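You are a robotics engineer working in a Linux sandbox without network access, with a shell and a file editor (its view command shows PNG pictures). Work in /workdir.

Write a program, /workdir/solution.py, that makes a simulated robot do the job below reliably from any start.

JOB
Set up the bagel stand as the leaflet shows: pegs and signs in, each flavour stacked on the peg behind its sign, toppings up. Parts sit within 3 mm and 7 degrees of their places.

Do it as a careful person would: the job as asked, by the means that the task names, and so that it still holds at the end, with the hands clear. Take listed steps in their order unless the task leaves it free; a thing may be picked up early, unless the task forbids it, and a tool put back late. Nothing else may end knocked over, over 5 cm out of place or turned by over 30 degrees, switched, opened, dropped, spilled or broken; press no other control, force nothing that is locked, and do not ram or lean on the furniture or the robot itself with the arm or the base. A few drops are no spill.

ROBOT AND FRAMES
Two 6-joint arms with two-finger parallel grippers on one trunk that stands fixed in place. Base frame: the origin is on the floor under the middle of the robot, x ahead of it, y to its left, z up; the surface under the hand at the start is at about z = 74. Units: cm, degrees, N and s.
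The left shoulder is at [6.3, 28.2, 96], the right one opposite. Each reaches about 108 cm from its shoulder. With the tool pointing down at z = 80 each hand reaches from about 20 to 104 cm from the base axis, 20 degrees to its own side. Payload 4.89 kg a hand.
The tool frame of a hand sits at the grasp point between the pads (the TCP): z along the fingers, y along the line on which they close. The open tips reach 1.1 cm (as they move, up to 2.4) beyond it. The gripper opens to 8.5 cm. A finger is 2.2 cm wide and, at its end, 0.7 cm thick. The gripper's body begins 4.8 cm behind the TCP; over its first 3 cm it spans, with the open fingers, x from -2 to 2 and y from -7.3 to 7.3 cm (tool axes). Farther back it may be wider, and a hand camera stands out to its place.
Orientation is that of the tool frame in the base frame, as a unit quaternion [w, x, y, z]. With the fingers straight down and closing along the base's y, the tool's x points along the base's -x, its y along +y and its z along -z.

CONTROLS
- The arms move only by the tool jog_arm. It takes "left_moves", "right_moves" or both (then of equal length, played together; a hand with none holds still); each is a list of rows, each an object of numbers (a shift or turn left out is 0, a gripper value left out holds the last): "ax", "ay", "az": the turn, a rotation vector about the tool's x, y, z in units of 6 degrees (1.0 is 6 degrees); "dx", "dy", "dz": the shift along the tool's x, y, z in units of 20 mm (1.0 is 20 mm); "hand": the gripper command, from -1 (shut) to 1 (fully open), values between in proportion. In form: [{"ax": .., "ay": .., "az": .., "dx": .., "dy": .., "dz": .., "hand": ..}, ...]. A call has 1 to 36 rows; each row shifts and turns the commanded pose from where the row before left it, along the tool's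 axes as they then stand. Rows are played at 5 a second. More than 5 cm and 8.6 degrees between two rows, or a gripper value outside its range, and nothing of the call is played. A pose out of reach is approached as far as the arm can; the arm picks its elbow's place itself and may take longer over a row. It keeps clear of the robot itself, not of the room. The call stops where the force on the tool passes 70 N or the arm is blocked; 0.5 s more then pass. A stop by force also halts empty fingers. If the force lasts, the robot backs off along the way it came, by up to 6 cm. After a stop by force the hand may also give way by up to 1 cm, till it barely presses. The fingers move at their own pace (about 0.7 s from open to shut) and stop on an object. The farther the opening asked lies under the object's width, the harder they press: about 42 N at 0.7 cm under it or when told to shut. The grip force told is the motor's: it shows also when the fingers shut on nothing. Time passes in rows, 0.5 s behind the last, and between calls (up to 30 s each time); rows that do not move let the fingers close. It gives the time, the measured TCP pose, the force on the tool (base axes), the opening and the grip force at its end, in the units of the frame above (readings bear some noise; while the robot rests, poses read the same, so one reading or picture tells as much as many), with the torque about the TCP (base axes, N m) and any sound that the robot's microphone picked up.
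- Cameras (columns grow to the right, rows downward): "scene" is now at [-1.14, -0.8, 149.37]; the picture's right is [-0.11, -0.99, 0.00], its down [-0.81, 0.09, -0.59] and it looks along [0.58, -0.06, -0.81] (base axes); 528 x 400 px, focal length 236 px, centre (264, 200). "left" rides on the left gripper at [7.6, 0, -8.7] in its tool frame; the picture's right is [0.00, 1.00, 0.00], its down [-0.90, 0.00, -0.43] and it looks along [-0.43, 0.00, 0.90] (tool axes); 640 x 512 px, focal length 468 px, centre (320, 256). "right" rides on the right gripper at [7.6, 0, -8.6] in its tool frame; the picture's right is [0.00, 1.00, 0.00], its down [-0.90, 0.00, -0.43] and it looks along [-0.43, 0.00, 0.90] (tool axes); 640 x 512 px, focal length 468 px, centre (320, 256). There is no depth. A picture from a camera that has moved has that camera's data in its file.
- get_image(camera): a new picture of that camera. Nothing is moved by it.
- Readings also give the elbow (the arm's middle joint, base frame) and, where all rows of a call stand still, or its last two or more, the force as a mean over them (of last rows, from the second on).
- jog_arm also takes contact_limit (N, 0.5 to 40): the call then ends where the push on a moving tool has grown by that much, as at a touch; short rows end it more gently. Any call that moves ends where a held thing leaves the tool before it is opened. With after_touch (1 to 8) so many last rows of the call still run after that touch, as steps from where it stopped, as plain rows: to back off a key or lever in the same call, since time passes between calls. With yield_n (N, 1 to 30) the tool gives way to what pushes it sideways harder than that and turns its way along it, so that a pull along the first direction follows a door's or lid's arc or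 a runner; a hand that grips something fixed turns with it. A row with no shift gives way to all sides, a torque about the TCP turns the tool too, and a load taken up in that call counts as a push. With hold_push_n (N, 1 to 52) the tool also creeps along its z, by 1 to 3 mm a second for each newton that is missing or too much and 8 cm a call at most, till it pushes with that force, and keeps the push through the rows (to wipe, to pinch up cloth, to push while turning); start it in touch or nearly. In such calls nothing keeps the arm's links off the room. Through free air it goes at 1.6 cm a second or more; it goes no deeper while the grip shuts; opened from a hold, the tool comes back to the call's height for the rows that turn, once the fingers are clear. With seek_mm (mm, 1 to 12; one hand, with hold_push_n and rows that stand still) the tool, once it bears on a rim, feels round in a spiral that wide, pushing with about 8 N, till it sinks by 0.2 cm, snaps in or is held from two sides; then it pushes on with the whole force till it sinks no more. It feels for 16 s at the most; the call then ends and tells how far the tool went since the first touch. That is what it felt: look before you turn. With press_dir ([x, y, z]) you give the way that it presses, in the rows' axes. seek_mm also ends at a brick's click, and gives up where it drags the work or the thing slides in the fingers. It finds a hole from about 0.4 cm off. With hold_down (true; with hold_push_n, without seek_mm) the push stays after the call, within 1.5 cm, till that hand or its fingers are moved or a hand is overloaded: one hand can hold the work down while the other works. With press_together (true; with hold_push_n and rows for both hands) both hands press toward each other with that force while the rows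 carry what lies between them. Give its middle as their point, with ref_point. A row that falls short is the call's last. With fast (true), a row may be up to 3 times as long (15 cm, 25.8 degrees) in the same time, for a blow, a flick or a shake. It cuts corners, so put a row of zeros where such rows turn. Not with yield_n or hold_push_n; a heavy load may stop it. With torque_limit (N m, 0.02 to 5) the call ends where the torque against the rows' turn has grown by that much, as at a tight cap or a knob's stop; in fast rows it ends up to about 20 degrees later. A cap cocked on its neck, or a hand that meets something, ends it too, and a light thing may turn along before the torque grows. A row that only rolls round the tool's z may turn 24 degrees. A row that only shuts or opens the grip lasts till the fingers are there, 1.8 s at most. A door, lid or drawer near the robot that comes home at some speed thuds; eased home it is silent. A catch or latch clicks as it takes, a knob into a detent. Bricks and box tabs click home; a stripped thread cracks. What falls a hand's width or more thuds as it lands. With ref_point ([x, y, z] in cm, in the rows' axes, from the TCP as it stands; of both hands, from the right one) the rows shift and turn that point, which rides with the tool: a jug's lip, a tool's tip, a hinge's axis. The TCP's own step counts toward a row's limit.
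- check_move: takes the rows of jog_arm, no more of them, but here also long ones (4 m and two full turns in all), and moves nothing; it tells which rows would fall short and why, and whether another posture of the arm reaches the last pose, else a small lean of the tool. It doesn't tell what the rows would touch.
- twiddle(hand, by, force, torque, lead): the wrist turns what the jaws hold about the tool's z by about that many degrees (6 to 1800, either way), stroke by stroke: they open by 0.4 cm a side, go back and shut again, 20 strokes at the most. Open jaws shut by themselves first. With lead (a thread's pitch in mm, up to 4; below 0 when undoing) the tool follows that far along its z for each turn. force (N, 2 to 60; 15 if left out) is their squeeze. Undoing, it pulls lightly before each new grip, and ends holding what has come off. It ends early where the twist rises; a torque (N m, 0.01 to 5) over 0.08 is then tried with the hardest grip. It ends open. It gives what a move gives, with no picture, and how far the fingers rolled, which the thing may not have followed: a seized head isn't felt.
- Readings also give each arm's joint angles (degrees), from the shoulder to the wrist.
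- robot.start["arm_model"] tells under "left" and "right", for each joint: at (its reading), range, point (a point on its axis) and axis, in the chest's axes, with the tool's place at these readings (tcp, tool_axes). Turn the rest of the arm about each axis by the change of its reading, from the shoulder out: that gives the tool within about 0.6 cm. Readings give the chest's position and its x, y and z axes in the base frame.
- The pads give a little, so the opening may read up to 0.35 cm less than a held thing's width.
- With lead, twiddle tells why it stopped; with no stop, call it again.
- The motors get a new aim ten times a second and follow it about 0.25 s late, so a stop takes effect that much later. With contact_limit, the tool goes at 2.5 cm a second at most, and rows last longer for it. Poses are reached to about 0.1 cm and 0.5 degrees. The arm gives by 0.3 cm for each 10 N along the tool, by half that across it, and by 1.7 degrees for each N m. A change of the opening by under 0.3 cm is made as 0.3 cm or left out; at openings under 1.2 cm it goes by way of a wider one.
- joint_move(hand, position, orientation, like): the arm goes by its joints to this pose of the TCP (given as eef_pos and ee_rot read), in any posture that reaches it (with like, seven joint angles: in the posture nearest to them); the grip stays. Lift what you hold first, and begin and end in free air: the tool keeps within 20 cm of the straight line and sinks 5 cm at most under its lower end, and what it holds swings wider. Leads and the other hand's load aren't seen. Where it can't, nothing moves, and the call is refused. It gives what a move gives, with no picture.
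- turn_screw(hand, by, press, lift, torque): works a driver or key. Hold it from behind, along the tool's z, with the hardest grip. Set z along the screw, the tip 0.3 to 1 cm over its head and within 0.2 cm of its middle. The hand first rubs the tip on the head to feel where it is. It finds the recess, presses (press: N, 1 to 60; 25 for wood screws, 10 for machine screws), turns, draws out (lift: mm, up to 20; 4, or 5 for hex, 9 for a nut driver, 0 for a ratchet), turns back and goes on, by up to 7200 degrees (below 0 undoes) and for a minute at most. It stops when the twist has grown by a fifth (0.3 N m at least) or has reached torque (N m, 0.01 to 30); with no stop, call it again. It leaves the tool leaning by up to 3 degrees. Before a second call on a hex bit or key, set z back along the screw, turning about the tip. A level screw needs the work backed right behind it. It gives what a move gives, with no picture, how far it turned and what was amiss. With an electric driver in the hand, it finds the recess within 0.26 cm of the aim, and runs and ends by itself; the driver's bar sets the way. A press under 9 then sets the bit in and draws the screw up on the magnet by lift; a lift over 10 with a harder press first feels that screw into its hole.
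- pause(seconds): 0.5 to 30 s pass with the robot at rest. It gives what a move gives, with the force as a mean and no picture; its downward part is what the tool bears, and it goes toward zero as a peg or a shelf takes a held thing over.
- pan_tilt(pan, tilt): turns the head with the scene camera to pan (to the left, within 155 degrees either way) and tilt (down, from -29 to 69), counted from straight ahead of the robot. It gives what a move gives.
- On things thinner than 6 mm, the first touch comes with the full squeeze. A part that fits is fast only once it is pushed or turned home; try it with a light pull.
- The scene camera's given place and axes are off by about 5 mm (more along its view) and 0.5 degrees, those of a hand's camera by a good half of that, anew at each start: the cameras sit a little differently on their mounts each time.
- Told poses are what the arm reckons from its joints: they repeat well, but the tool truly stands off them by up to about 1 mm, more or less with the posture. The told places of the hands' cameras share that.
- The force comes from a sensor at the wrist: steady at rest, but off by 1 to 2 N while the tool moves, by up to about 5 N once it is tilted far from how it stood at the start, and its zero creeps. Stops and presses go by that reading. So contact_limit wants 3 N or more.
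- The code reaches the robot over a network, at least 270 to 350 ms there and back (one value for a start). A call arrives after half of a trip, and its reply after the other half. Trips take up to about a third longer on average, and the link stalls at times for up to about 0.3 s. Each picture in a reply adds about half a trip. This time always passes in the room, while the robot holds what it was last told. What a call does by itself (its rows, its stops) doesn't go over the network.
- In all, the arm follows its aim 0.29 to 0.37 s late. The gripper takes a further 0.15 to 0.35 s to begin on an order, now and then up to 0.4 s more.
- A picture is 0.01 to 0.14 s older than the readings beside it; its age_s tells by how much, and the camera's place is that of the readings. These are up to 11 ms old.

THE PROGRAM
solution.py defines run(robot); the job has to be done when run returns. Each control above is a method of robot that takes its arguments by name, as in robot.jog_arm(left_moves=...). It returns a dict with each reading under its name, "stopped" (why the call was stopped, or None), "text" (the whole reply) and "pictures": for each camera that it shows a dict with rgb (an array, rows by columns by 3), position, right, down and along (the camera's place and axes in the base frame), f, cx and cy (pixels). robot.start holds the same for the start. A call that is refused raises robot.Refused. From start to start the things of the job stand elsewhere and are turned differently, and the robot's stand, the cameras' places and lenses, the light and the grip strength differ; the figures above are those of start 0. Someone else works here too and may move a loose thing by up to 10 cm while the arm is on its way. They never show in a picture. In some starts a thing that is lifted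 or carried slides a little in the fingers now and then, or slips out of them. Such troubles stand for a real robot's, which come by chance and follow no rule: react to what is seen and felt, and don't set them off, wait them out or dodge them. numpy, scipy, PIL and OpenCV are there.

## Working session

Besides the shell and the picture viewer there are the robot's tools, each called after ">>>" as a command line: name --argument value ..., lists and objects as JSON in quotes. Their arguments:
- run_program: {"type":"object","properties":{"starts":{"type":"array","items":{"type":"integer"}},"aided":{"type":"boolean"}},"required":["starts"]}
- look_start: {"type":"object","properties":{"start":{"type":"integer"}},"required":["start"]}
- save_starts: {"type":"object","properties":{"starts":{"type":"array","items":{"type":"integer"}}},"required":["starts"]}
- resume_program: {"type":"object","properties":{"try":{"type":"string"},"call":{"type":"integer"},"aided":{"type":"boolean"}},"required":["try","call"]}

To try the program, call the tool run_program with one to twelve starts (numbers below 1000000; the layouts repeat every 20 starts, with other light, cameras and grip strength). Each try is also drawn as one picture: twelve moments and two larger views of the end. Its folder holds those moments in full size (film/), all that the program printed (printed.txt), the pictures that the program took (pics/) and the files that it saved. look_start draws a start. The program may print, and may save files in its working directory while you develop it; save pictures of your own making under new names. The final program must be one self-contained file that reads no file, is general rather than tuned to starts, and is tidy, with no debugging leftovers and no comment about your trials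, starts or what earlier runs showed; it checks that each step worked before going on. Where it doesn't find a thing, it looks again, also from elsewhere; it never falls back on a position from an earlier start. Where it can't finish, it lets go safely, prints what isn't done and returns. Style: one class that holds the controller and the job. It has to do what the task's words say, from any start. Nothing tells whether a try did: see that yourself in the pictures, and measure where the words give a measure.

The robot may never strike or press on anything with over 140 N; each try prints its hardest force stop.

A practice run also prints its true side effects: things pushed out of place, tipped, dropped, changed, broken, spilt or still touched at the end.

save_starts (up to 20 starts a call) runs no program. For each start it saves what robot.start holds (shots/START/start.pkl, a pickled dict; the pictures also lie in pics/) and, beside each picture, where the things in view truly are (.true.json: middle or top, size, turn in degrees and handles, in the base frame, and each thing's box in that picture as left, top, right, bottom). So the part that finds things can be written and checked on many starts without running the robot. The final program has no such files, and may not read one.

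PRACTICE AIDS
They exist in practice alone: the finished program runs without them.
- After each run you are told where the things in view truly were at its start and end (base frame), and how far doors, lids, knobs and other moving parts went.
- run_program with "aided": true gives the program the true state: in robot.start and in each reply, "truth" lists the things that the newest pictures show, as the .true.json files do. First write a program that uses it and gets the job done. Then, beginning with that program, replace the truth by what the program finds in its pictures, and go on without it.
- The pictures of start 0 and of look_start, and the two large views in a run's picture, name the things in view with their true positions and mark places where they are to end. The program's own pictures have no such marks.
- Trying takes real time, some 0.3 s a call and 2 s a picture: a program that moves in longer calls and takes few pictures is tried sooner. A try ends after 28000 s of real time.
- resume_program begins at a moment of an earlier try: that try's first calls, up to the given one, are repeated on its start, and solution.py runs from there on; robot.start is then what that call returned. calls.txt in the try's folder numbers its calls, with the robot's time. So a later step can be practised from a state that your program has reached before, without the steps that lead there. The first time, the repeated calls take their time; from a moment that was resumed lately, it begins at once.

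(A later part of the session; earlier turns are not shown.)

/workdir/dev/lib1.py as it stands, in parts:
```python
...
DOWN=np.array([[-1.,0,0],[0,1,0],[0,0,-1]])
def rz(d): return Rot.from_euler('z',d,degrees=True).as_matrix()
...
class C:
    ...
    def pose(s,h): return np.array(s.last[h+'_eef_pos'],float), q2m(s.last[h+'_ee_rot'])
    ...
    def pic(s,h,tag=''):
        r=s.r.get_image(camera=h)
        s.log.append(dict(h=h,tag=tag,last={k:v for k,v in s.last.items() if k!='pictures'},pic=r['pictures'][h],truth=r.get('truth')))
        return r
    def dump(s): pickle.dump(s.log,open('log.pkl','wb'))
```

```bash
cd /workdir; cat dev/lib1.py > solution.py; cat >> solution.py <<'E'
class D(C):
    held=None; prev=None; rel=None; tag=''
    def go(s,h,*a,**k):
        r=C.go(s,h,*a,quiet=True,**k); s.watch(h); return r
    def grip(s,h,w,n=1):
        s.last=s.r.jog_arm(**{h+'_moves':[dict(hand=w/8.5*2-1)]*n}); s.watch(h)
    def watch(s,h):
        T=s.last['truth']; p,R=s.pose(h)
        extra=s.last['text'].split('tilt')[-1].split('\n',1)[1:] 
        if extra and 'changed by as much' not in extra[0]: print(s.last['clock'],s.tag,'TEXT',extra, [k for k in s.last if k not in s.r.start])
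        if s.prev is not None and len(T)==len(s.prev):
            for i,(a,b) in enumerate(zip(s.prev,T)):
                if i==s.held:
                    rel=R.T@(np.array(b['centre'])-p); yaw=(b['yaw']-np.degrees(np.arctan2(R[1,1],R[0,1]))+180)%360-180
                    cur=np.r_[rel,yaw,b['tilt']]
                    if s.rel is not None and (np.abs(cur-s.rel)[:3].max()>.22 or abs(cur[4]-s.rel[4])>2):
                        print(s.last['clock'],s.tag,'HELD',b['name'],s.rel.round(1),'->',cur.round(1),b['centre'],'tcp',p,'w',s.last[h+'_grip_width'],s.last[h+'_finger_force'])
                    s.rel=cur
                elif np.abs(np.array(a['centre'])-b['centre']).max()>.35 and i!=s.just:
                    print(s.last['clock'],s.tag,'MOVED',b['name'],a['centre'],a['yaw'],'->',b['centre'],b['yaw'],b['tilt'],'tcp',p)
        s.prev=T
def run(robot):
    c=D(robot); c.just=None
    T=lambda i: c.last['truth'][i]
    things=robot.start['truth']; c.prev=things
    ib=[i for i,t in enumerate(things) if 'base' in t['name']][0]
    def place(x,y):
        b=T(ib); B=np.array(b['centre']); B[2]=76.6
        return B+rz(b['yaw'])@np.array([x,y,0])
    park={'left':[50,45,105],'right':[50,-45,105]}
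    cur=[None]
    def use(h):
        for o in park:
            if o!=h and (cur[0] in(None,o)): c.go(o,np.r_[c.aim[o][0][:2],max(96,c.aim[o][0][2])]); c.go(o,park[o],DOWN)
        cur[0]=h
    def fetch(h,i,dz,w,wg,R):
        c.tag='to '+T(i)['name']; c.just=None
        for z in (96,90,88):
            G=np.array(T(i)['centre']); c.go(h,[G[0],G[1],z],R,w=w)
        G=np.array(T(i)['centre']); c.go(h,G+[0,0,dz+3]); 
        G=np.array(T(i)['centre']); c.go(h,G+[0,0,dz],step=.5,contact_limit=8)
        c.grip(h,wg,3); c.held=i; c.rel=None; c.watch(h); c.tag='lift'
        c.go(h,G+[0,0,dz+3],step=.5); c.go(h,[G[0],G[1],96]); c.tag='carry'
    def put(h,i,xy,zc,w,R,seek):
        H=place(*xy); c.go(h,[H[0],H[1],96],R); c.tag='lower'
        for dz in (8,2.5):
            if c.rel[2]>6 or np.abs(c.rel[:2]).max()>2: break
            H=place(*xy); o=np.array(T(i)['centre'])-c.pose(h)[0]
            c.go(h,np.array([H[0],H[1],max(zc+dz,0 if seek else 88)])-o)
        else:
            c.tag='insert'
            c.go(h,np.array([H[0],H[1],zc-.2])-o,step=.5,contact_limit=6)
            if seek and T(i)['centre'][2]>zc+.5:
                c.last=robot.jog_arm(**{h+'_moves':[dict(dz=0)]*3},hold_push_n=8,seek_mm=4); c.aim[h]=c.pose(h)
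        c.held=None; c.just=i; c.tag='release'
        c.grip(h,w); c.go(h,np.r_[c.aim[h][0][:2],96])
        e=np.array(T(i)['centre'])-np.r_[place(*xy)[:2],zc]
        if np.abs(e).max()>.25: print(c.last['clock'],'END',T(i)['name'],e.round(1),T(i)['tilt'])
    pegs=sorted([i for i,t in enumerate(things) if 'peg' in t['name']],key=lambda i:-things[i]['centre'][1])
    use('right')
    for i,k in zip(pegs,(-1,1,0)):
        L=T(i)['size'][2]
        fetch('right',i,L/2-2,4,0,DOWN); put('right',i,(k*8.8,2),75+L/2,4,DOWN,True)
    by=T(ib)['yaw']
    for name,k in (('flax',-1),('sesame',0),('beetroot',1)):
        for n,i in enumerate([i for i,t in enumerate(things) if t['name']==name+' bagel']):
            h='left' if T(i)['centre'][1]>0 else 'right'; use(h)
            fetch(h,i,1.4,6.6,5.2,DOWN); put(h,i,(k*8.8,2),77.6+2*n,6.6,rz((by+90)%180-90)@DOWN,False)
    for name,k in (('flax',-1),('sesame',0),('beetroot',1)):
        i=[i for i,t in enumerate(things) if t['name']==name+' sign'][0]
        y=(by+90+180)%360-180; h='right' if y>0 else 'left'; use(h)
        c.go(h,c.aim[h][0],rz(y/2)@DOWN)
        fetch(h,i,2.6,6.8,5.3,rz(T(i)['yaw']+90)@DOWN); c.go(h,c.aim[h][0],rz(y/2)@DOWN); put(h,i,(k*8.8,-4.4),77.3,6.8,rz(y)@DOWN,True)
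E
```

```text
(no output)
```

>>> run_program --starts '[1,2,3,4,5,6]' --aided true

```text
start 1: the program ran to its end; ended at 469 s after 225 calls; force stops 0; side effects: none; picture: runs/007_start1/film.png
truly, at the start (base frame, cm): marble stand base middle [46.4, -3.2, 75.3], turned -176.0 degrees; short peg middle [68.3, 0.5, 79.2], turned -90.0 degrees; flax sign middle [63.9, -8.5, 76.9], turned -90.0 degrees; flax bagel middle [64.0, 22.3, 75.4], turned -117.0 degrees; flax bagel middle [55.9, 35.3, 75.4], turned -47.0 degrees; flax bagel middle [63.2, -21.4, 75.4], turned 70.0 degrees; long peg middle [68.3, -8.5, 80.2], turned -90.0 degrees; sesame sign middle [63.9, 9.5, 76.9], turned -90.0 degrees; sesame bagel middle [48.5, 30.1, 75.4], turned -92.0 degrees; sesame bagel middle [63.7, 31.5, 75.4], turned -22.0 degrees; sesame bagel middle [55.1, -24.4, 75.4], turned 95.0 degrees; sesame bagel middle [53.6, -33.3, 75.4], turned 165.0 degrees; short peg middle [68.3, 9.5, 79.2], turned -90.0 degrees; beetroot sign middle [63.9, 0.5, 76.9], turned -90.0 degrees; beetroot bagel middle [56.3, 26.3, 75.4], turned -67.0 degrees; beetroot bagel middle [46.8, -27.3, 75.4], turned 50.0 degrees
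truly, at the end (base frame, cm): marble stand base middle [46.4, -3.2, 75.3], turned -176.0 degrees; short peg middle [37.8, -5.8, 79.6], turned -83.0 degrees; flax bagel middle [64.1, 22.2, 75.4], turned -119.0 degrees; flax bagel middle [55.4, -4.6, 77.6], turned -44.0 degrees; flax bagel middle [55.5, -4.5, 79.6], turned 73.0 degrees; long peg middle [46.6, -5.2, 80.6], turned -90.0 degrees; sesame sign middle [46.1, 1.2, 77.3], turned -176.0 degrees; sesame bagel middle [46.6, -5.3, 77.6], turned -86.0 degrees; sesame bagel middle [63.7, 31.5, 75.4], turned -20.0 degrees; sesame bagel middle [46.7, -5.1, 79.6], turned 96.0 degrees; sesame bagel middle [46.6, -5.1, 81.6], turned 166.0 degrees; short peg middle [55.3, -4.6, 79.6], turned -90.0 degrees; beetroot sign middle [37.3, 0.5, 77.3], turned -176.0 degrees; beetroot bagel middle [56.3, 26.3, 75.4], turned -66.0 degrees; beetroot bagel middle [38.0, -5.7, 77.6], turned 56.0 degrees; beetroot bagel middle [61.8, -30.4, 75.4], turned 120.0 degrees
 joints allow a turn about the tool's z of", 'stopped in row 3 (left hand)']
244.1 lift HELD sesame bagel [  -0.1   -0.1    1.5 -110.2    0. ] -> [  -0.    -0.     4.4 -110.2    0. ] [63.7, 31.5, 75.4] tcp [63.65 31.53 79.84] w 5.24 0.1
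246.1 lift HELD sesame bagel [  -0.    -0.     4.4 -110.2    0. ] -> [  -0.    -0.    20.7 -110.2    0. ] [63.7, 31.5, 75.4] tcp [63.61 31.43 96.08] w 5.24 0.1
249.3 carry HELD sesame bagel [  -0.    -0.    20.7 -110.2    0. ] -> [ -19.7   35.3   20.8 -114.1    0. ] [63.7, 31.5, 75.4] tcp [46.52 -5.29 95.97] w 5.24 0.1
252.2 END sesame bagel [17.2 36.7 -4.2] 0
284.2 END sesame bagel [ 0.2  0.1 -2. ] 0
310.8 END sesame bagel [ 0.1  0.1 -2. ] 0
326.5 to beetroot bagel TEXT ['stopped in row 3 (left hand): the held thing left the tool; the commanded pose is now the measured one'] ['left_mean force', 'right_mean force', "left joints allow a turn about the tool's z of", 'stopped in row 3 (left hand)']
326.5 to beetroot bagel TEXT ['stopped in row 3 (left hand): the held thing left the tool; the commanded pose is now the measured one'] ['left_mean force', 'right_mean force', "left joints allow a turn about the tool's z of", 'stopped in row 3 (left hand)']
328.0 lift TEXT ['stopped in row 4 (left hand): the held thing left the tool; the commanded pose is now the measured one'] ["left joints allow a turn about the tool's z of", 'stopped in row 4 (left hand)']
328.0 lift HELD beetroot bagel [  -0.1    0.1    1.3 -156.3    0. ] -> [  -0.1    0.     3.2 -156.3    0. ] [56.3, 26.3, 75.4] tcp [56.21 26.26 78.62] w 5.2 0.1
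330.1 lift HELD beetroot bagel [  -0.1    0.     3.2 -156.3    0. ] -> [   0.1   -0.1   20.6 -156.3    0. ] [56.3, 26.3, 75.4] tcp [56.23 26.27 95.97] w 5.2 0.0
333.1 carry HELD beetroot bagel [   0.1   -0.1   20.6 -156.3    0. ] -> [ -20.7   30.7   20.7 -160.     0. ] [56.3, 26.3, 75.4] tcp [37.75 -5.77 96.01] w 5.2 0.1
336.0 END beetroot bagel [18.5 32.1 -2.2] 0
352.3 to beetroot bagel TEXT ['stopped in row 3 (right hand): the held thing left the tool; the commanded pose is now the measured one'] ['left_mean force', 'right_mean force', "right joints allow a turn about the tool's z of", 'stopped in row 3 (right hand)']
352.3 to beetroot bagel TEXT ['stopped in row 3 (right hand): the held thing left the tool; the commanded pose is now the measured one'] ['left_mean force', 'right_mean force', "right joints allow a turn about the tool's z of", 'stopped in row 3 (right hand)']
369.6 END beetroot bagel [ 0.2  0.1 -2. ] 0

start 2: the program ran to its end; ended at 464 s after 232 calls; force stops 0; side effects: none; picture: runs/007_start2/film.png
truly, at the start (base frame, cm): marble stand base middle [50.1, -9.7, 75.3], turned -95.0 degrees; short peg middle [68.2, -12.6, 79.2], turned -96.0 degrees; flax sign middle [62.9, -21.1, 76.9], turned -96.0 degrees; flax bagel middle [62.6, 11.8, 75.4], turned -117.0 degrees; flax bagel middle [54.6, 24.8, 75.4], turned -47.0 degrees; flax bagel middle [58.0, -35.1, 75.4], turned 49.0 degrees; long peg middle [67.3, -21.5, 80.2], turned -96.0 degrees; sesame sign middle [64.7, -3.2, 76.9], turned -96.0 degrees; sesame bagel middle [47.1, 19.7, 75.4], turned -92.0 degrees; sesame bagel middle [62.4, 20.9, 75.4], turned -22.0 degrees; sesame bagel middle [49.3, -35.0, 75.4], turned 74.0 degrees; sesame bagel middle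 [44.8, -42.7, 75.4], turned 144.0 degrees; short peg middle [69.1, -3.6, 79.2], turned -96.0 degrees; beetroot sign middle [63.8, -12.1, 76.9], turned -96.0 degrees; beetroot bagel middle [54.9, 15.8, 75.4], turned -67.0 degrees; beetroot bagel middle [40.6, -34.8, 75.4], turned 29.0 degrees
truly, at the end (base frame, cm): marble stand base middle [50.1, -9.7, 75.3], turned -95.0 degrees; short peg middle [51.4, -18.6, 79.6], turned -96.0 degrees; flax sign middle [46.5, -0.6, 77.3], turned -95.0 degrees; flax bagel middle [52.9, -1.2, 77.6], turned -33.0 degrees; flax bagel middle [52.8, -1.0, 79.6], turned 37.0 degrees; flax bagel middle [52.8, -1.2, 81.6], turned 135.0 degrees; long peg middle [52.1, -9.9, 80.6], turned -96.0 degrees; sesame sign middle [45.8, -9.4, 77.3], turned -95.0 degrees; sesame bagel middle [52.3, -9.9, 77.6], turned -5.0 degrees; sesame bagel middle [52.1, -9.8, 79.6], turned 66.0 degrees; sesame bagel middle [51.9, -10.0, 81.6], turned 159.0 degrees; sesame bagel middle [52.0, -10.0, 83.6], turned -131.0 degrees; short peg middle [52.8, -1.1, 79.6], turned -96.0 degrees; beetroot sign middle [45.0, -18.1, 77.3], turned -95.0 degrees; beetroot bagel middle [51.6, -18.5, 77.6], turned 18.0 degrees; beetroot bagel middle [51.2, -18.6, 79.6], turned 113.0 degrees
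160.0 to flax bagel TEXT ['stopped in row 3 (right hand): the held thing left the tool; the commanded pose is now the measured one'] ['left_mean force', 'right_mean force', "right joints allow a turn about the tool's z of", 'stopped in row 3 (right hand)']
160.0 to flax bagel TEXT ['stopped in row 3 (right hand): the held thing left the tool; the commanded pose is now the measured one'] ['left_mean force', 'right_mean force', "right joints allow a turn about the tool's z of", 'stopped in row 3 (right hand)']
222.8 to sesame bagel TEXT ['stopped in row 3 (left hand): the held thing left the tool; the commanded pose is now the measured one'] ['left_mean force', 'right_mean force', "left joints allow a turn about the tool's z of", 'stopped in row 3 (left hand)']
222.8 to sesame bagel TEXT ['stopped in row 3 (left hand): the held thing left the tool; the commanded pose is now the measured one'] ['left_mean force', 'right_mean force', "left joints allow a turn about the tool's z of", 'stopped in row 3 (left hand)']
337.1 END beetroot bagel [0.3 0.1 0. ] 0

start 3: the program ran to its end; ended at 448 s after 230 calls; force stops 0; side effects: none; picture: runs/007_start3/film.png
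truly, at the start (base frame, cm): marble stand base middle [51.0, -2.3, 75.3], turned -28.0 degrees; short peg middle [77.9, -9.0, 79.2], turned -111.0 degrees; flax sign middle [70.6, -15.9, 76.9], turned -111.0 degrees; flax bagel middle [78.9, 21.9, 75.4], turned -78.0 degrees; flax bagel middle [64.5, 26.9, 75.4], turned -8.0 degrees; flax bagel middle [72.5, -29.2, 75.4], turned 57.0 degrees; long peg middle [74.8, -17.4, 80.2], turned -111.0 degrees; sesame sign middle [77.0, 1.0, 76.9], turned -111.0 degrees; sesame bagel middle [61.9, 18.3, 75.4], turned -53.0 degrees; sesame bagel middle [73.0, 28.8, 75.4], turned 17.0 degrees; sesame bagel middle [63.9, -30.3, 75.4], turned 82.0 degrees; sesame bagel middle [60.5, -38.6, 75.4], turned 152.0 degrees; short peg middle [81.1, -0.6, 79.2], turned -111.0 degrees; beetroot sign middle [73.8, -7.5, 76.9], turned -111.0 degrees; beetroot bagel middle [70.4, 20.2, 75.4], turned -28.0 degrees; beetroot bagel middle [55.2, -31.3, 75.4], turned 37.0 degrees
truly, at the end (base frame, cm): marble stand base middle [51.0, -2.3, 75.3], turned -28.0 degrees; short peg middle [59.7, -4.7, 79.6], turned -111.0 degrees; flax sign middle [41.2, -2.1, 77.3], turned -28.0 degrees; flax bagel middle [44.3, 3.5, 77.6], turned -107.0 degrees; flax bagel middle [44.1, 3.6, 79.6], turned -37.0 degrees; flax bagel middle [44.1, 3.5, 81.6], turned 26.0 degrees; long peg middle [52.0, -0.5, 80.6], turned -110.0 degrees; sesame sign middle [48.9, -6.1, 77.3], turned -28.0 degrees; sesame bagel middle [51.9, -0.5, 77.6], turned -80.0 degrees; sesame bagel middle [51.9, -0.6, 79.6], turned -9.0 degrees; sesame bagel middle [52.1, -0.6, 81.6], turned 55.0 degrees; sesame bagel middle [52.2, -0.6, 83.6], turned 125.0 degrees; short peg middle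 [44.2, 3.6, 79.6], turned -110.0 degrees; beetroot sign middle [56.7, -10.3, 77.3], turned -28.0 degrees; beetroot bagel middle [59.5, -4.7, 77.6], turned -55.0 degrees; beetroot bagel middle [59.8, -4.8, 79.6], turned 9.0 degrees
168.4 insert HELD flax bagel [ -0.2   0.    1.2 -33.8   0. ] -> [ -0.1  -0.1   1.  -35.8   0. ] [44.1, 3.5, 81.6] tcp [44.02  3.64 82.56] w 5.29 0.5
242.6 to sesame bagel MOVED sesame bagel [63.9, -30.3, 75.4] 82.0 -> [66.6, -31.7, 75.4] 81.0 0 tcp [ 63.82 -30.49  79.6 ]
288.7 insert HELD sesame bagel [-0.1 -0.1  1.3 63.2  1. ] -> [-0.1  0.   1.1 63.4  0. ] [52.2, -0.6, 83.6] tcp [52.09 -0.55 84.7 ] w 5.33 3.9
291.8 END sesame bagel [ 0.3 -0.1  0. ] 0
355.0 insert HELD beetroot bagel [ -0.2   0.    1.3 -52.6   0. ] -> [ -0.2   0.    1.  -52.6   0. ] [59.8, -4.8, 79.7] tcp [59.59 -4.69 80.69] w 5.4 3.8

start 4: the program ran to its end; ended at 471 s after 223 calls; force stops 0; side effects: stand flax2 broken; picture: runs/007_start4/film.png
truly, at the start (base frame, cm): marble stand base middle [46.5, 0.8, 75.3], turned -3.0 degrees; short peg middle [73.7, 4.1, 79.2], turned -94.0 degrees; flax sign middle [68.7, -4.5, 76.9], turned -94.0 degrees; flax bagel middle [56.1, 24.1, 75.4], turned -103.0 degrees; flax bagel middle [45.1, 34.6, 75.4], turned -33.0 degrees; flax bagel middle [65.4, -23.6, 75.4], turned 68.0 degrees; long peg middle [73.1, -4.9, 80.2], turned -94.0 degrees; sesame sign middle [70.0, 13.4, 76.9], turned -94.0 degrees; sesame bagel middle [39.1, 27.9, 75.4], turned -78.0 degrees; sesame bagel middle [53.6, 32.8, 75.4], turned -8.0 degrees; sesame bagel middle [57.2, -26.4, 75.4], turned 93.0 degrees; sesame bagel middle [55.4, -35.2, 75.4], turned 163.0 degrees; short peg middle [74.3, 13.1, 79.2], turned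 -94.0 degrees; beetroot sign middle [69.3, 4.4, 76.9], turned -94.0 degrees; beetroot bagel middle [47.7, 26.1, 75.4], turned -53.0 degrees; beetroot bagel middle [48.9, -29.1, 75.4], turned 48.0 degrees
truly, at the end (base frame, cm): marble stand base middle [46.5, 0.8, 75.3], turned -3.0 degrees; short peg middle [55.4, 2.4, 79.6], turned -100.0 degrees; flax sign middle [37.5, -3.1, 77.3], turned -3.0 degrees; flax bagel middle [37.8, 3.2, 77.6], turned -105.0 degrees; flax bagel middle [37.7, 3.3, 79.6], turned -31.0 degrees; flax bagel middle [65.4, -23.6, 75.4], turned 68.0 degrees; long peg middle [46.6, 2.8, 80.6], turned -94.0 degrees; sesame sign middle [46.4, -3.7, 77.3], turned -3.0 degrees; sesame bagel middle [46.6, 2.9, 77.6], turned -82.0 degrees; sesame bagel middle [46.7, 2.9, 79.6], turned -11.0 degrees; sesame bagel middle [46.5, 2.7, 81.6], turned 87.0 degrees; sesame bagel middle [59.2, -27.9, 75.4], turned 160.0 degrees; short peg middle [37.8, 3.2, 79.6], turned -94.0 degrees; beetroot sign middle [55.1, -4.1, 77.3], turned -3.0 degrees; beetroot bagel middle [55.3, 2.3, 77.6], turned -56.0 degrees; beetroot bagel middle [48.9, -29.2, 75.4], turned 49.0 degrees
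 -0.1  -0.    1.2 -22.2   0. ] -> [ -0.1  -0.    4.2 -22.2   0. ] [65.4, -23.6, 75.4] tcp [ 65.27 -23.59  79.59] w 5.24 0.1
191.2 lift HELD flax bagel [ -0.1  -0.    4.2 -22.2   0. ] -> [ -0.1  -0.1  20.4 -22.2   0. ] [65.4, -23.6, 75.4] tcp [ 65.26 -23.63  95.78] w 5.24 0.0
194.2 carry HELD flax bagel [ -0.1  -0.1  20.4 -22.2   0. ] -> [-29.1 -25.4  20.4 -19.3   0. ] [65.4, -23.6, 75.4] tcp [37.55  3.09 95.91] w 5.24 0.0
197.2 END flax bagel [ 27.6 -26.9  -6.2] 0
288.9 insert HELD sesame bagel [-0.1 -0.   1.2  2.9  0. ] -> [-0.1 -0.1  0.8 -0.1  0. ] [46.5, 2.7, 81.6] tcp [46.37  2.76 82.37] w 5.24 0.3
299.8 to sesame bagel MOVED sesame bagel [55.4, -35.2, 75.4] 163.0 -> [57.6, -30.0, 75.4] 161.0 0 tcp [ 55.29 -35.3   79.64]
303.1 to sesame bagel MOVED sesame bagel [57.6, -30.0, 75.4] 161.0 -> [59.1, -27.6, 75.4] 160.0 0 tcp [ 56.98 -31.51  77.72]
305.3 to sesame bagel MOVED sesame bagel [59.1, -27.6, 75.4] 160.0 -> [59.2, -28.3, 75.4] 160.0 2 tcp [ 56.98 -31.48  77.77]
307.5 lift HELD sesame bagel [-2.2  3.2  2.4 69.9  2. ] -> [-1.6  2.2  4.1 70.   0. ] [59.2, -27.9, 75.4] tcp [ 57.55 -30.09  79.51] w 5.28 0.0
309.6 lift HELD sesame bagel [-1.6  2.2  4.1 70.   0. ] -> [-1.5  2.1 20.4 70.   0. ] [59.2, -27.9, 75.4] tcp [ 57.57 -30.    95.77] w 5.28 0.0
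312.4 carry HELD sesame bagel [-1.5  2.1 20.4 70.   0. ] -> [-14.2 -29.8  20.4  73.2   0. ] [59.2, -27.9, 75.4] tcp [46.67  2.82 95.55] w 5.28 0.1
315.6 END sesame bagel [ 12.6 -30.7  -8.2] 0
365.9 to beetroot bagel TEXT ['stopped in row 3 (right hand): the held thing left the tool; the commanded pose is now the measured one'] ['left_mean force', 'right_mean force', "right joints allow a turn about the tool's z of", 'stopped in row 3 (right hand)']
365.9 to beetroot bagel TEXT ['stopped in row 3 (right hand): the held thing left the tool; the commanded pose is now the measured one'] ['left_mean force', 'right_mean force', "right joints allow a turn about the tool's z of", 'stopped in row 3 (right hand)']
368.1 lift HELD beetroot bagel [ -0.1   0.    1.1 -40.8   0. ] -> [ -0.1   0.1   4.1 -40.8   0. ] [48.9, -29.2, 75.4] tcp [ 48.84 -29.23  79.48] w 5.24 0.0
370.2 lift HELD beetroot bagel [ -0.1   0.1   4.1 -40.8   0. ] -> [ -0.    0.   20.3 -40.8   0. ] [48.9, -29.2, 75.4] tcp [ 48.92 -29.06  95.73] w 5.24 0.1
373.0 carry HELD beetroot bagel [ -0.    0.   20.3 -40.8   0. ] -> [  4.8 -31.7  20.2 -37.9   0. ] [48.9, -29.2, 75.4] tcp [55.48  2.36 95.37] w 5.24 0.0
375.9 END beetroot bagel [ -6.5 -31.5  -4.2] 0

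start 5: the program ran to its end; ended at 493 s after 234 calls; force stops 0; side effects: none; picture: runs/007_start5/film.png
truly, at the start (base frame, cm): marble stand base middle [51.7, -10.4, 75.3], turned -93.0 degrees; short peg middle [72.8, -8.2, 79.2], turned -78.0 degrees; flax sign middle [70.4, -17.9, 76.9], turned -78.0 degrees; flax bagel middle [72.0, 16.3, 75.4], turned -77.0 degrees; flax bagel middle [57.5, 21.1, 75.4], turned -7.0 degrees; flax bagel middle [60.6, -31.2, 75.4], turned 75.0 degrees; long peg middle [74.7, -17.0, 80.2], turned -78.0 degrees; sesame sign middle [66.7, -0.3, 76.9], turned -78.0 degrees; sesame bagel middle [55.0, 12.4, 75.4], turned -52.0 degrees; sesame bagel middle [65.9, 23.1, 75.4], turned 18.0 degrees; sesame bagel middle [52.8, -35.0, 75.4], turned 100.0 degrees; sesame bagel middle [52.1, -44.0, 75.4], turned 170.0 degrees; short peg middle [71.0, 0.6, 79.2], turned -78.0 degrees; beetroot sign middle [68.5, -9.1, 76.9], turned -78.0 degrees; beetroot bagel middle [63.5, 14.4, 75.4], turned -27.0 degrees; beetroot bagel middle [44.9, -38.7, 75.4], turned 55.0 degrees
truly, at the end (base frame, cm): marble stand base middle [51.7, -10.4, 75.3], turned -93.0 degrees; flax sign middle [47.8, -1.4, 77.3], turned -92.0 degrees; flax bagel middle [54.2, -1.7, 77.6], turned 9.0 degrees; flax bagel middle [54.2, -1.7, 79.6], turned 79.0 degrees; flax bagel middle [54.3, -1.6, 81.6], turned 162.0 degrees; sesame sign middle [47.3, -10.2, 77.3], turned -93.0 degrees; sesame bagel middle [53.7, -10.4, 77.6], turned 34.0 degrees; sesame bagel middle [53.7, -10.4, 79.6], turned 106.0 degrees; sesame bagel middle [53.8, -10.5, 81.6], turned -174.0 degrees; sesame bagel middle [53.8, -10.5, 83.6], turned -103.0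 degrees; short peg middle [54.1, -1.6, 79.6], turned -78.0 degrees; beetroot sign middle [47.0, -18.9, 77.3], turned -93.0 degrees; beetroot bagel middle [53.6, -19.2, 77.6], turned 61.0 degrees; beetroot bagel middle [53.4, -19.3, 79.6], turned 142.0 degrees; beetroot bagel middle [60.0, -40.4, 75.4], turned 125.0 degrees; small baking tray middle [54.4, -38.6, 74.6], turned -65.0 degrees
144.8 to flax bagel MOVED flax bagel [57.5, 21.1, 75.4] -7.0 -> [55.4, 18.9, 75.4] -7.0 0 tcp [57.4  21.06 79.81]
147.6 to flax bagel MOVED sesame bagel [55.0, 12.4, 75.4] -52.0 -> [54.9, 11.8, 75.4] -52.0 0 tcp [55.31 18.95 76.98]
217.2 to sesame bagel MOVED sesame bagel [65.9, 23.1, 75.4] 18.0 -> [66.0, 23.5, 75.4] 18.0 0 tcp [54.82 11.73 77.11]
217.2 to sesame bagel MOVED beetroot bagel [63.5, 14.4, 75.4] -27.0 -> [63.6, 14.9, 75.4] -27.0 0 tcp [54.82 11.73 77.11]
281.6 to sesame bagel TEXT ['stopped in row 3 (right hand): the held thing left the tool; the commanded pose is now the measured one'] ['left_mean force', 'right_mean force', "right joints allow a turn about the tool's z of", 'stopped in row 3 (right hand)']
281.6 to sesame bagel TEXT ['stopped in row 3 (right hand): the held thing left the tool; the commanded pose is now the measured one'] ['left_mean force', 'right_mean force', "right joints allow a turn about the tool's z of", 'stopped in row 3 (right hand)']
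297.3 insert HELD sesame bagel [ 0.2 -0.   1.4  9.9  0. ] -> [0.2 0.  1.1 9.9 0. ] [53.8, -10.5, 81.6] tcp [ 53.83 -10.3   82.7 ] w 5.29 2.2
366.3 END beetroot bagel [0.4 0.1 0. ] 0

start 6: the program ran to its end; ended at 479 s after 234 calls; force stops 0; side effects: none; picture: runs/007_start6/film.png
truly, at the start (base frame, cm): marble stand base middle [51.6, -0.3, 75.3], turned 96.0 degrees; short peg middle [68.9, -0.6, 79.2], turned -79.0 degrees; flax sign middle [66.2, -10.3, 76.9], turned -79.0 degrees; flax bagel middle [69.9, 23.1, 75.4], turned -105.0 degrees; flax bagel middle [59.4, 34.2, 75.4], turned -35.0 degrees; flax bagel middle [63.5, -20.9, 75.4], turned 49.0 degrees; long peg middle [70.6, -9.4, 80.2], turned -79.0 degrees; sesame sign middle [62.9, 7.4, 76.9], turned -79.0 degrees; sesame bagel middle [53.2, 27.7, 75.4], turned -80.0 degrees; sesame bagel middle [67.8, 32.0, 75.4], turned -10.0 degrees; sesame bagel middle [54.8, -20.9, 75.4], turned 74.0 degrees; sesame bagel middle [50.2, -28.6, 75.4], turned 144.0 degrees; short peg middle [67.2, 8.2, 79.2], turned -79.0 degrees; beetroot sign middle [64.5, -1.4, 76.9], turned -79.0 degrees; beetroot bagel middle [61.6, 25.5, 75.4], turned -55.0 degrees; beetroot bagel middle [46.1, -20.6, 75.4], turned 29.0 degrees
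truly, at the end (base frame, cm): marble stand base middle [51.6, -0.3, 75.3], turned 96.0 degrees; short peg middle [48.7, 8.2, 79.6], turned -79.0 degrees; flax sign middle [56.9, -8.6, 77.3], turned 96.0 degrees; flax bagel middle [50.6, -9.3, 77.6], turned 171.0 degrees; flax bagel middle [50.5, -9.3, 79.6], turned -119.0 degrees; flax bagel middle [50.5, -9.2, 81.6], turned -33.0 degrees; sesame sign middle [55.9, 0.2, 77.3], turned 96.0 degrees; sesame bagel middle [49.5, -0.4, 77.6], turned -166.0 degrees; sesame bagel middle [49.6, -0.4, 79.6], turned -94.0 degrees; sesame bagel middle [49.6, -0.5, 81.6], turned -10.0 degrees; sesame bagel middle [49.6, -0.4, 83.6], turned 55.0 degrees; short peg middle [50.6, -9.3, 79.6], turned -79.0 degrees; beetroot sign middle [55.0, 9.0, 77.3], turned 96.0 degrees; beetroot bagel middle [48.9, 8.2, 77.6], turned -138.0 degrees; beetroot bagel middle [49.0, 8.3, 79.6], turned -56.0 degrees; beetroot bagel middle [58.9, -28.8, 75.4], turned 99.0 degrees
159.7 to flax bagel TEXT ['stopped in row 3 (right hand): the held thing left the tool; the commanded pose is now the measured one'] ['left_mean force', 'right_mean force', "right joints allow a turn about the tool's z of", 'stopped in row 3 (right hand)']
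159.7 to flax bagel TEXT ['stopped in row 3 (right hand): the held thing left the tool; the commanded pose is now the measured one'] ['left_mean force', 'right_mean force', "right joints allow a turn about the tool's z of", 'stopped in row 3 (right hand)']
363.2 END beetroot bagel [0.3 0.1 0. ] 0
```

```bash
cd /workdir; for s in 1 2 3 4 5 6; do echo "== $s"; grep -v 'held thing left\|carry HELD\|END\|insert HELD' runs/007_start$s/printed.txt | grep -v 'lift HELD.* 20\.[0-9] ' | sed 's/  */ /g' | cut -c1-190; done
```

```text
== 1
125.7 lift HELD flax bagel [ -0. 0. 1.4 153. 0. ] -> [ -0.1 -0. 4.4 151. 0. ] [64.1, 22.2, 75.4] tcp [64.02 22.22 79.83] w 5.2 0.1
140.7 to flax bagel MOVED flax bagel [55.9, 35.3, 75.4] -47.0 -> [52.9, 34.9, 75.4] -47.0 0 tcp [55.88 35.24 79.83]
244.1 lift HELD sesame bagel [ -0.1 -0.1 1.5 -110.2 0. ] -> [ -0. -0. 4.4 -110.2 0. ] [63.7, 31.5, 75.4] tcp [63.65 31.53 79.84] w 5.24 0.1
328.0 lift HELD beetroot bagel [ -0.1 0.1 1.3 -156.3 0. ] -> [ -0.1 0. 3.2 -156.3 0. ] [56.3, 26.3, 75.4] tcp [56.21 26.26 78.62] w 5.2 0.1
== 2
== 3
242.6 to sesame bagel MOVED sesame bagel [63.9, -30.3, 75.4] 82.0 -> [66.6, -31.7, 75.4] 81.0 0 tcp [ 63.82 -30.49 79.6 ]
== 4
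189.1 lift HELD flax bagel [ -0.1 -0. 1.2 -22.2 0. ] -> [ -0.1 -0. 4.2 -22.2 0. ] [65.4, -23.6, 75.4] tcp [ 65.27 -23.59 79.59] w 5.24 0.1
299.8 to sesame bagel MOVED sesame bagel [55.4, -35.2, 75.4] 163.0 -> [57.6, -30.0, 75.4] 161.0 0 tcp [ 55.29 -35.3 79.64]
303.1 to sesame bagel MOVED sesame bagel [57.6, -30.0, 75.4] 161.0 -> [59.1, -27.6, 75.4] 160.0 0 tcp [ 56.98 -31.51 77.72]
305.3 to sesame bagel MOVED sesame bagel [59.1, -27.6, 75.4] 160.0 -> [59.2, -28.3, 75.4] 160.0 2 tcp [ 56.98 -31.48 77.77]
307.5 lift HELD sesame bagel [-2.2 3.2 2.4 69.9 2. ] -> [-1.6 2.2 4.1 70. 0. ] [59.2, -27.9, 75.4] tcp [ 57.55 -30.09 79.51] w 5.28 0.0
368.1 lift HELD beetroot bagel [ -0.1 0. 1.1 -40.8 0. ] -> [ -0.1 0.1 4.1 -40.8 0. ] [48.9, -29.2, 75.4] tcp [ 48.84 -29.23 79.48] w 5.24 0.0
== 5
144.8 to flax bagel MOVED flax bagel [57.5, 21.1, 75.4] -7.0 -> [55.4, 18.9, 75.4] -7.0 0 tcp [57.4 21.06 79.81]
147.6 to flax bagel MOVED sesame bagel [55.0, 12.4, 75.4] -52.0 -> [54.9, 11.8, 75.4] -52.0 0 tcp [55.31 18.95 76.98]
217.2 to sesame bagel MOVED sesame bagel [65.9, 23.1, 75.4] 18.0 -> [66.0, 23.5, 75.4] 18.0 0 tcp [54.82 11.73 77.11]
217.2 to sesame bagel MOVED beetroot bagel [63.5, 14.4, 75.4] -27.0 -> [63.6, 14.9, 75.4] -27.0 0 tcp [54.82 11.73 77.11]
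== 6
```

```bash
cd /workdir; cp solution.py dev/exp_dist.py; python3 - <<'E'
s=open('dev/exp_dist.py').read()
s=s.replace("""        T=s.last['truth']; p,R=s.pose(h)
""","""        T=s.last['truth']; p,R=s.pose(h)
        if s.last['clock']>105: print(s.last['clock'],s.tag,p,s.last[h+'_grip_width'],s.last[h+'_finger_force'],s.last[h+'_ft_force'],(s.last['stopped'] or '')[:70],[(t['name'],{k:v for k,v in t.items() if k not in('name','centre','size','yaw','tilt','foot_top_z','box')}) for t in T if len(t)>7],[t['size'] for t in T if t['name']=='flax bagel' and t['size']!=[5.3,5.6,2.0]])
""")
s=s.replace("""rz((by+90)%180-90)@DOWN,False)
""","""rz((by+90)%180-90)@DOWN,False)
            if n==1: return
""")
open('solution.py','w').write(s)
E
```

```text
(no output)
```

>>> run_program --starts '[4]' --aided true

```text
start 4: the program ran to its end; ended at 173 s after 76 calls; force stops 0; side effects: none; picture: runs/008_start4/film.png
truly, at the start (base frame, cm): marble stand base middle [46.5, 0.8, 75.3], turned -3.0 degrees; short peg middle [73.7, 4.1, 79.2], turned -94.0 degrees; flax sign middle [68.7, -4.5, 76.9], turned -94.0 degrees; flax bagel middle [56.1, 24.1, 75.4], turned -103.0 degrees; flax bagel middle [45.1, 34.6, 75.4], turned -33.0 degrees; flax bagel middle [65.4, -23.6, 75.4], turned 68.0 degrees; long peg middle [73.1, -4.9, 80.2], turned -94.0 degrees; sesame sign middle [70.0, 13.4, 76.9], turned -94.0 degrees; sesame bagel middle [39.1, 27.9, 75.4], turned -78.0 degrees; sesame bagel middle [53.6, 32.8, 75.4], turned -8.0 degrees; sesame bagel middle [57.2, -26.4, 75.4], turned 93.0 degrees; sesame bagel middle [55.4, -35.2, 75.4], turned 163.0 degrees; short peg middle [74.3, 13.1, 79.2], turned -94.0 degrees; beetroot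 sign middle [69.3, 4.4, 76.9], turned -94.0 degrees; beetroot bagel middle [47.7, 26.1, 75.4], turned -53.0 degrees; beetroot bagel middle [48.9, -29.1, 75.4], turned 48.0 degrees
truly, at the end (base frame, cm): marble stand base middle [46.5, 0.8, 75.3], turned -3.0 degrees; short peg middle [55.4, 2.3, 79.6], turned -97.0 degrees; flax sign middle [68.5, -5.3, 76.9], turned -95.0 degrees; flax bagel middle [37.9, 3.3, 77.6], turned -100.0 degrees; flax bagel middle [37.8, 3.3, 79.6], turned -36.0 degrees; flax bagel middle [65.4, -23.6, 75.4], turned 68.0 degrees; long peg middle [46.6, 2.8, 80.6], turned -94.0 degrees; sesame sign middle [70.0, 12.6, 76.9], turned -95.0 degrees; sesame bagel middle [39.1, 27.9, 75.4], turned -78.0 degrees; sesame bagel middle [53.6, 32.8, 75.4], turned -8.0 degrees; sesame bagel middle [57.2, -26.4, 75.4], turned 93.0 degrees; sesame bagel middle [55.4, -35.2, 75.4], turned 163.0 degrees; short peg middle [37.8, 3.2, 79.6], turned -100.0 degrees; beetroot sign middle [69.3, 3.7, 76.9], turned -95.0 degrees; beetroot bagel middle [47.8, 25.2, 75.4], turned -53.0 degrees; beetroot bagel middle [48.9, -29.1, 75.4], turned 48.0 degrees
11 24.08 96.02] 5.32 6.4 [0.2, -0.6, 0.0]  [] []
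130.3 carry [37.78  3.28 96.01] 5.28 5.7 [0.6, 0.2, 0.2]  [] []
131.7 lower [37.83  3.24 89.56] 5.28 4.8 [0.4, -0.3, 0.8]  [] []
133.0 lower [37.91  3.22 89.46] 5.28 4.8 [0.1, -0.7, 0.4]  [] []
138.6 insert [37.92  3.27 79.39] 5.28 4.9 [0.3, -0.5, 1.7] stopped in row 22 (left hand): the force on the tool changed by as muc [] []
140.2 release [37.92  3.27 79.39] 6.64 0.0 [0.3, -0.3, 0.8]  [] []
142.3 release [37.83  3.31 95.94] 6.64 0.1 [0.1, -0.4, 0.0]  [] []
145.2 to flax bagel [44.94 34.66 95.95] 6.64 0.1 [-0.1, -0.2, 0.0]  [] []
146.6 to flax bagel [45.02 34.6  89.97] 6.64 0.0 [0.7, -0.4, 0.5]  [] []
147.8 to flax bagel [45.05 34.59 87.99] 6.64 0.0 [0.3, -0.4, 0.2]  [] []
149.6 to flax bagel [45.05 34.61 79.79] 6.64 0.0 [-0.1, -0.2, 0.0]  [] []
149.6 to flax bagel MOVED flax bagel [45.1, 34.6, 75.4] -33.0 -> [47.0, 32.4, 75.4] -33.0 0 tcp [45.05 34.61 79.79]
152.4 to flax bagel [46.95 32.43 76.75] 6.64 0.1 [0.2, 0.0, 0.6]  [] []
152.4 to flax bagel MOVED beetroot bagel [47.7, 26.1, 75.4] -53.0 -> [47.8, 25.2, 75.4] -53.0 0 tcp [46.95 32.43 76.75]
155.1 to flax bagel [46.95 32.44 76.86] 6.2 0.1 [0.4, -0.4, 0.3] stopped in row 3 (left hand): the held thing left the tool; the comman [] []
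155.1 to flax bagel TEXT ['stopped in row 3 (left hand): the held thing left the tool; the commanded pose is now the measured one'] ['left_mean force', 'right_mean force', "left joints allow a turn about the tool's z of", 'stopped in row 3 (left hand)']
155.1 to flax bagel [46.95 32.44 76.86] 6.2 0.1 [0.4, -0.4, 0.3] stopped in row 3 (left hand): the held thing left the tool; the comman [] []
155.1 to flax bagel TEXT ['stopped in row 3 (left hand): the held thing left the tool; the commanded pose is now the measured one'] ['left_mean force', 'right_mean force', "left joints allow a turn about the tool's z of", 'stopped in row 3 (left hand)']
157.4 lift [46.89 32.42 79.87] 5.36 5.5 [0.3, -0.4, 0.0]  [] []
159.5 lift [46.79 32.44 96.07] 5.36 6.1 [0.6, -0.1, -1.1]  [] []
162.2 carry [37.64  3.25 95.99] 5.36 5.7 [0.3, -0.4, 0.1]  [] []
163.7 lower [37.62  3.25 89.53] 5.36 5.3 [0.3, -0.2, 0.9]  [] []
164.9 lower [37.63  3.33 89.49] 5.36 5.5 [0.5, -0.3, 1.2]  [] []
169.8 insert [37.68  3.3  81.07] 5.36 5.5 [0.1, -0.6, 1.4] stopped in row 18 (left hand): the force on the tool changed by as muc [] []
171.4 release [37.68  3.3  81.07] 6.6 0.0 [-0.2, -0.5, 0.7]  [] []
173.3 release [37.52  3.43 95.96] 6.6 0.0 [0.4, -0.6, 0.1]  [] []
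```

```bash
cd /workdir; head -20 runs/008_start4/printed.txt | cut -c1-170
```

```text
60.4 to short peg MOVED short peg [73.7, 4.1, 79.2] -94.0 -> [73.7, 3.5, 79.2] -97.0 1 tcp [73.57  3.6  81.08]
60.4 to short peg MOVED flax sign [68.7, -4.5, 76.9] -94.0 -> [68.5, -5.3, 76.9] -95.0 0 tcp [73.57  3.6  81.08]
60.4 to short peg MOVED long peg [73.1, -4.9, 80.2] -94.0 -> [72.9, -5.7, 80.2] -94.0 0 tcp [73.57  3.6  81.08]
60.4 to short peg MOVED sesame sign [70.0, 13.4, 76.9] -94.0 -> [70.0, 12.6, 76.9] -95.0 0 tcp [73.57  3.6  81.08]
60.4 to short peg MOVED beetroot sign [69.3, 4.4, 76.9] -94.0 -> [69.3, 3.7, 76.9] -95.0 0 tcp [73.57  3.6  81.08]
105.7 release [46.61  2.77 84.14] 4.04 0.0 [-0.2, 0.1, 0.2]  [] []
107.4 release [46.61  2.78 96.  ] 4.04 0.0 [-0.8, 0.3, -0.1]  [] []
108.7 release [46.62  2.79 96.  ] 4.04 0.1 [-0.7, 0.2, -0.4]  [] []
112.5 release [ 50.11 -44.94 105.08] 4.04 0.1 [-0.2, 0.5, 0.3]  [] []
114.8 to flax bagel [56.08 24.07 96.  ] 6.64 0.0 [0.1, -0.2, 0.0]  [] []
116.2 to flax bagel [56.12 24.07 90.05] 6.64 0.1 [0.1, -0.5, 0.3]  [] []
117.5 to flax bagel [56.15 24.07 88.  ] 6.64 0.0 [0.4, -0.3, 1.4]  [] []
119.2 to flax bagel [56.12 24.07 79.83] 6.64 0.0 [0.1, -0.4, 0.7]  [] []
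121.5 to flax bagel [56.13 24.08 76.85] 6.64 0.2 [0.2, -0.2, 1.0]  [] []
123.5 to flax bagel [56.12 24.08 76.88] 5.32 7.0 [-0.8, -0.5, 2.2]  [] []
123.5 to flax bagel [56.12 24.08 76.88] 5.32 7.0 [-0.8, -0.5, 2.2]  [] []
125.8 lift [56.11 24.09 79.81] 5.32 6.4 [0.1, -0.1, -0.3]  [] []
127.8 lift [56.11 24.08 96.02] 5.32 6.4 [0.2, -0.6, 0.0]  [] []
130.3 carry [37.78  3.28 96.01] 5.28 5.7 [0.6, 0.2, 0.2]  [] []
131.7 lower [37.83  3.24 89.56] 5.28 4.8 [0.4, -0.3, 0.8]  [] []
```

```bash
cd /workdir; cat dev/lib1.py > solution.py; cat >> solution.py <<'E'
def run(robot):
    c=C(robot)
    things=robot.start['truth']
    idx=[i for i,t in enumerate(things) if 'bagel' in t['name']]
    T=lambda i: c.last['truth'][i]
    tests=[('q',[0]),('s',[5.2,4.9,4.5,4.2]),('q',[4.9]),('s',[5.2,4.9,4.5,4.1,3.8]),('q',[4.6]),('p',6),('p',15),('d',10),('d',20)]
    for i,(k,a) in zip(idx,tests):
        G=np.array(T(i)['centre']); h='left' if G[1]>0 else 'right'
        print('##',T(i)['name'],G,k,a,T(i)['yaw'])
        c.go(h,[G[0],G[1],90],DOWN,w=6.6,quiet=True); c.aim[h]=c.pose(h)
        c.go(h,G+[0,0,5],quiet=True); G=np.array(T(i)['centre'])
        if k=='p':
            c.go(h,G+[0,1.8,5],w=0,quiet=True); c.grip(h,0)
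            c.go(h,G+[0,1.8,2],step=.5,contact_limit=a,quiet=True); print(c.pose(h)[0],c.last[h+'_ft_force'])
        else:
            c.go(h,G+[0,0,5],quiet=True);c.go(h,G+[0,0,1.4],step=.5,contact_limit=5,quiet=True)
            if k=='d':
                c.grip(h,5.2,3); c.grip(h,5.2); c.go(h,G+[0,0,1.4+a],quiet=True); c.grip(h,7); c.grip(h,7); print(c.last['text'].split('tilt')[-1]); print(T(i))
            else:
                for w in a: c.grip(h,w,3)
                c.pic(h); c.grip(h,6.6); c.grip(h,5.2,3); c.grip(h,6.6)
        c.go(h,[G[0],G[1],92],quiet=True); c.pic(h); print(T(i)['size'])
    c.dump()
E
```

```text
(no output)
```

>>> run_program --starts '[0]' --aided true

```text
start 0: the program ran to its end; ended at 160 s after 98 calls; force stops 0; side effects: stand flax0 broken; stand flax1 broken; stand sesame0 broken; picture: runs/009_start0/film.png
truly, at the start (base frame, cm): marble stand base middle [48.8, -6.0, 75.3], turned -84.0 degrees; short peg middle [65.7, -4.5, 79.2], turned -86.0 degrees; flax sign middle [62.0, -13.8, 76.9], turned -86.0 degrees; flax bagel middle [55.9, 19.8, 75.4], turned -86.0 degrees; flax bagel middle [42.3, 26.7, 75.4], turned -16.0 degrees; flax bagel middle [64.8, -27.9, 75.4], turned 62.0 degrees; long peg middle [66.4, -13.5, 80.2], turned -86.0 degrees; sesame sign middle [60.7, 4.2, 76.9], turned -86.0 degrees; sesame bagel middle [38.5, 18.5, 75.4], turned -61.0 degrees; sesame bagel middle [50.9, 27.4, 75.4], turned 9.0 degrees; sesame bagel middle [56.3, -29.9, 75.4], turned 87.0 degrees; sesame bagel middle [53.6, -38.4, 75.4], turned 157.0 degrees; short peg middle [65.1, 4.5, 79.2], turned -86.0 degrees; beetroot sign middle [61.4, -4.8, 76.9], turned -86.0 degrees; beetroot bagel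 middle [47.2, 19.2, 75.4], turned -36.0 degrees; beetroot bagel middle [47.7, -31.6, 75.4], turned 42.0 degrees
truly, at the end (base frame, cm): marble stand base middle [48.8, -6.0, 75.3], turned -84.0 degrees; short peg middle [65.7, -4.5, 79.2], turned -86.0 degrees; flax sign middle [62.0, -13.8, 76.9], turned -86.0 degrees; flax bagel middle [55.9, 19.8, 75.4], turned -89.0 degrees; flax bagel middle [42.3, 26.7, 75.4], turned -17.0 degrees; flax bagel middle [64.8, -28.0, 75.4], turned 62.0 degrees; long peg middle [66.4, -13.5, 80.2], turned -86.0 degrees; sesame sign middle [60.7, 4.2, 76.9], turned -86.0 degrees; sesame bagel middle [38.5, 18.5, 75.4], turned -60.0 degrees; sesame bagel middle [50.9, 27.4, 75.4], turned 10.0 degrees; sesame bagel middle [56.3, -29.9, 75.4], turned 87.0 degrees; sesame bagel middle [53.6, -38.4, 75.4], turned 157.0 degrees; short peg middle [65.1, 4.5, 79.2], turned -86.0 degrees; beetroot sign middle [61.4, -4.8, 76.9], turned -86.0 degrees; beetroot bagel middle [47.2, 19.2, 75.4], turned -36.0 degrees; beetroot bagel middle [47.8, -31.5, 75.4], turned 44.0 degrees
0 [-0.2, 0.3, 0.4] 13.8
left grip 6.6 6.63 0.1 [-0.2, 0.2, 0.4] 15.4
[5.3, 5.6, 2.0]
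## flax bagel [42.3 26.7 75.4] s [5.2, 4.9, 4.5, 4.2] -16.0
left grip 5.2 5.28 1.6 [-0.5, -0.6, 0.1] 27.0
left grip 4.9 5.07 8.9 [-0.4, -0.3, 0.3] 29.6
left grip 4.5 4.8 16.5 [-1.0, -0.2, 3.8] 31.4
left grip 4.2 4.59 19.9 [-1.1, -0.1, 3.2] 33.2
left grip 6.6 6.63 0.0 [0.0, -0.5, 0.2] 35.2
left grip 5.2 5.25 0.0 [0.0, -0.5, 0.1] 37.2
left grip 6.6 6.63 0.0 [0.0, -0.5, 0.3] 38.8
[5.3, 5.6, 2.0]
## flax bagel [ 64.8 -27.9  75.4] q [4.9] 62.0
right grip 4.9 5.16 11.4 [0.0, 0.3, 0.5] 51.1
right grip 6.6 6.6 0.2 [0.0, 0.3, 0.4] 53.2
right grip 5.2 5.31 3.3 [0.2, 0.2, 1.2] 55.2
right grip 6.6 6.6 0.0 [0.0, 0.0, 0.1] 56.8
[5.3, 5.6, 2.0]
## sesame bagel [38.5 18.5 75.4] s [5.2, 4.9, 4.5, 4.1, 3.8] -61.0
left grip 5.2 5.67 2.4 [-0.2, -0.2, 0.2] 68.5
left grip 4.9 5.04 4.6 [-0.4, 0.2, 1.1] 70.0
left grip 4.5 4.89 16.1 [-0.3, 0.0, 1.1] 72.0
left grip 4.1 4.53 18.3 [-0.7, 0.6, 3.3] 74.8
left grip 3.8 4.23 23.0 [-0.8, 0.2, 3.3] 77.5
left grip 6.6 6.57 0.1 [-0.4, 0.1, 0.4] 79.8
left grip 5.2 5.16 0.0 [-0.6, 0.1, 0.7] 82.0
left grip 6.6 6.6 0.1 [-0.5, 0.1, 0.7] 83.6
[5.3, 5.6, 2.0]
## sesame bagel [50.9 27.4 75.4] q [4.6] 9.0
left grip 4.6 4.95 19.7 [-0.2, -0.2, 0.9] 95.7
left grip 6.6 6.6 0.0 [-0.2, -0.1, 0.4] 97.8
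left grip 5.2 5.25 1.2 [-0.1, -0.1, 0.7] 99.8
left grip 6.6 6.63 0.0 [-0.2, -0.1, 0.4] 101.4
[5.3, 5.6, 2.0]
## sesame bagel [ 56.3 -29.9  75.4] p 6 87.0
right grip 0 0.0 32.2 [-0.5, 0.3, -0.3] 110.2
[ 56.25 -28.06  78.7 ] [-0.2, 0.2, 2.6]
[5.3, 5.6, 2.0]
## sesame bagel [ 53.6 -38.4  75.4] p 15 157.0
right grip 0 0.0 34.1 [-0.8, 0.5, -0.2] 120.8
[ 53.65 -36.65  78.69] [0.4, 0.6, 2.2]
[5.3, 5.6, 2.0]
## beetroot bagel [47.2 19.2 75.4] d 10 -36.0
left grip 5.2 5.4 5.1 [-0.4, 0.1, 1.1] 134.4
left grip 5.2 5.4 4.7 [-0.2, 0.0, 1.1] 135.6
left grip 7 6.99 0.0 [-0.4, 0.1, -0.3] 139.8
left grip 7 6.99 0.1 [-0.2, 0.2, -0.2] 140.9
: [-6.1, 54.2]
{'name': 'beetroot bagel', 'centre': [47.2, 19.2, 75.4], 'size': [5.3, 5.6, 2.0], 'yaw': -36.0, 'tilt': 0, 'foot_top_z': [74.4, 76.4]}
[5.3, 5.6, 2.0]
## beetroot bagel [ 47.8 -31.6  75.4] d 20 42.0
right grip 5.2 5.37 3.6 [-0.4, 0.5, 0.6] 151.8
right grip 5.2 5.37 4.4 [-0.3, 0.6, 1.2] 153.0
right grip 7 7.05 0.1 [-1.0, 0.1, 0.2] 156.9
right grip 7 7.05 0.2 [-1.0, 0.4, 0.3] 158.1
: [-6.1, 54.2]
{'name': 'beetroot bagel', 'centre': [47.8, -31.5, 75.4], 'size': [5.3, 5.6, 2.0], 'yaw': 44.0, 'tilt': 0, 'foot_top_z': [74.4, 76.4]}
[5.3, 5.6, 2.0]
```

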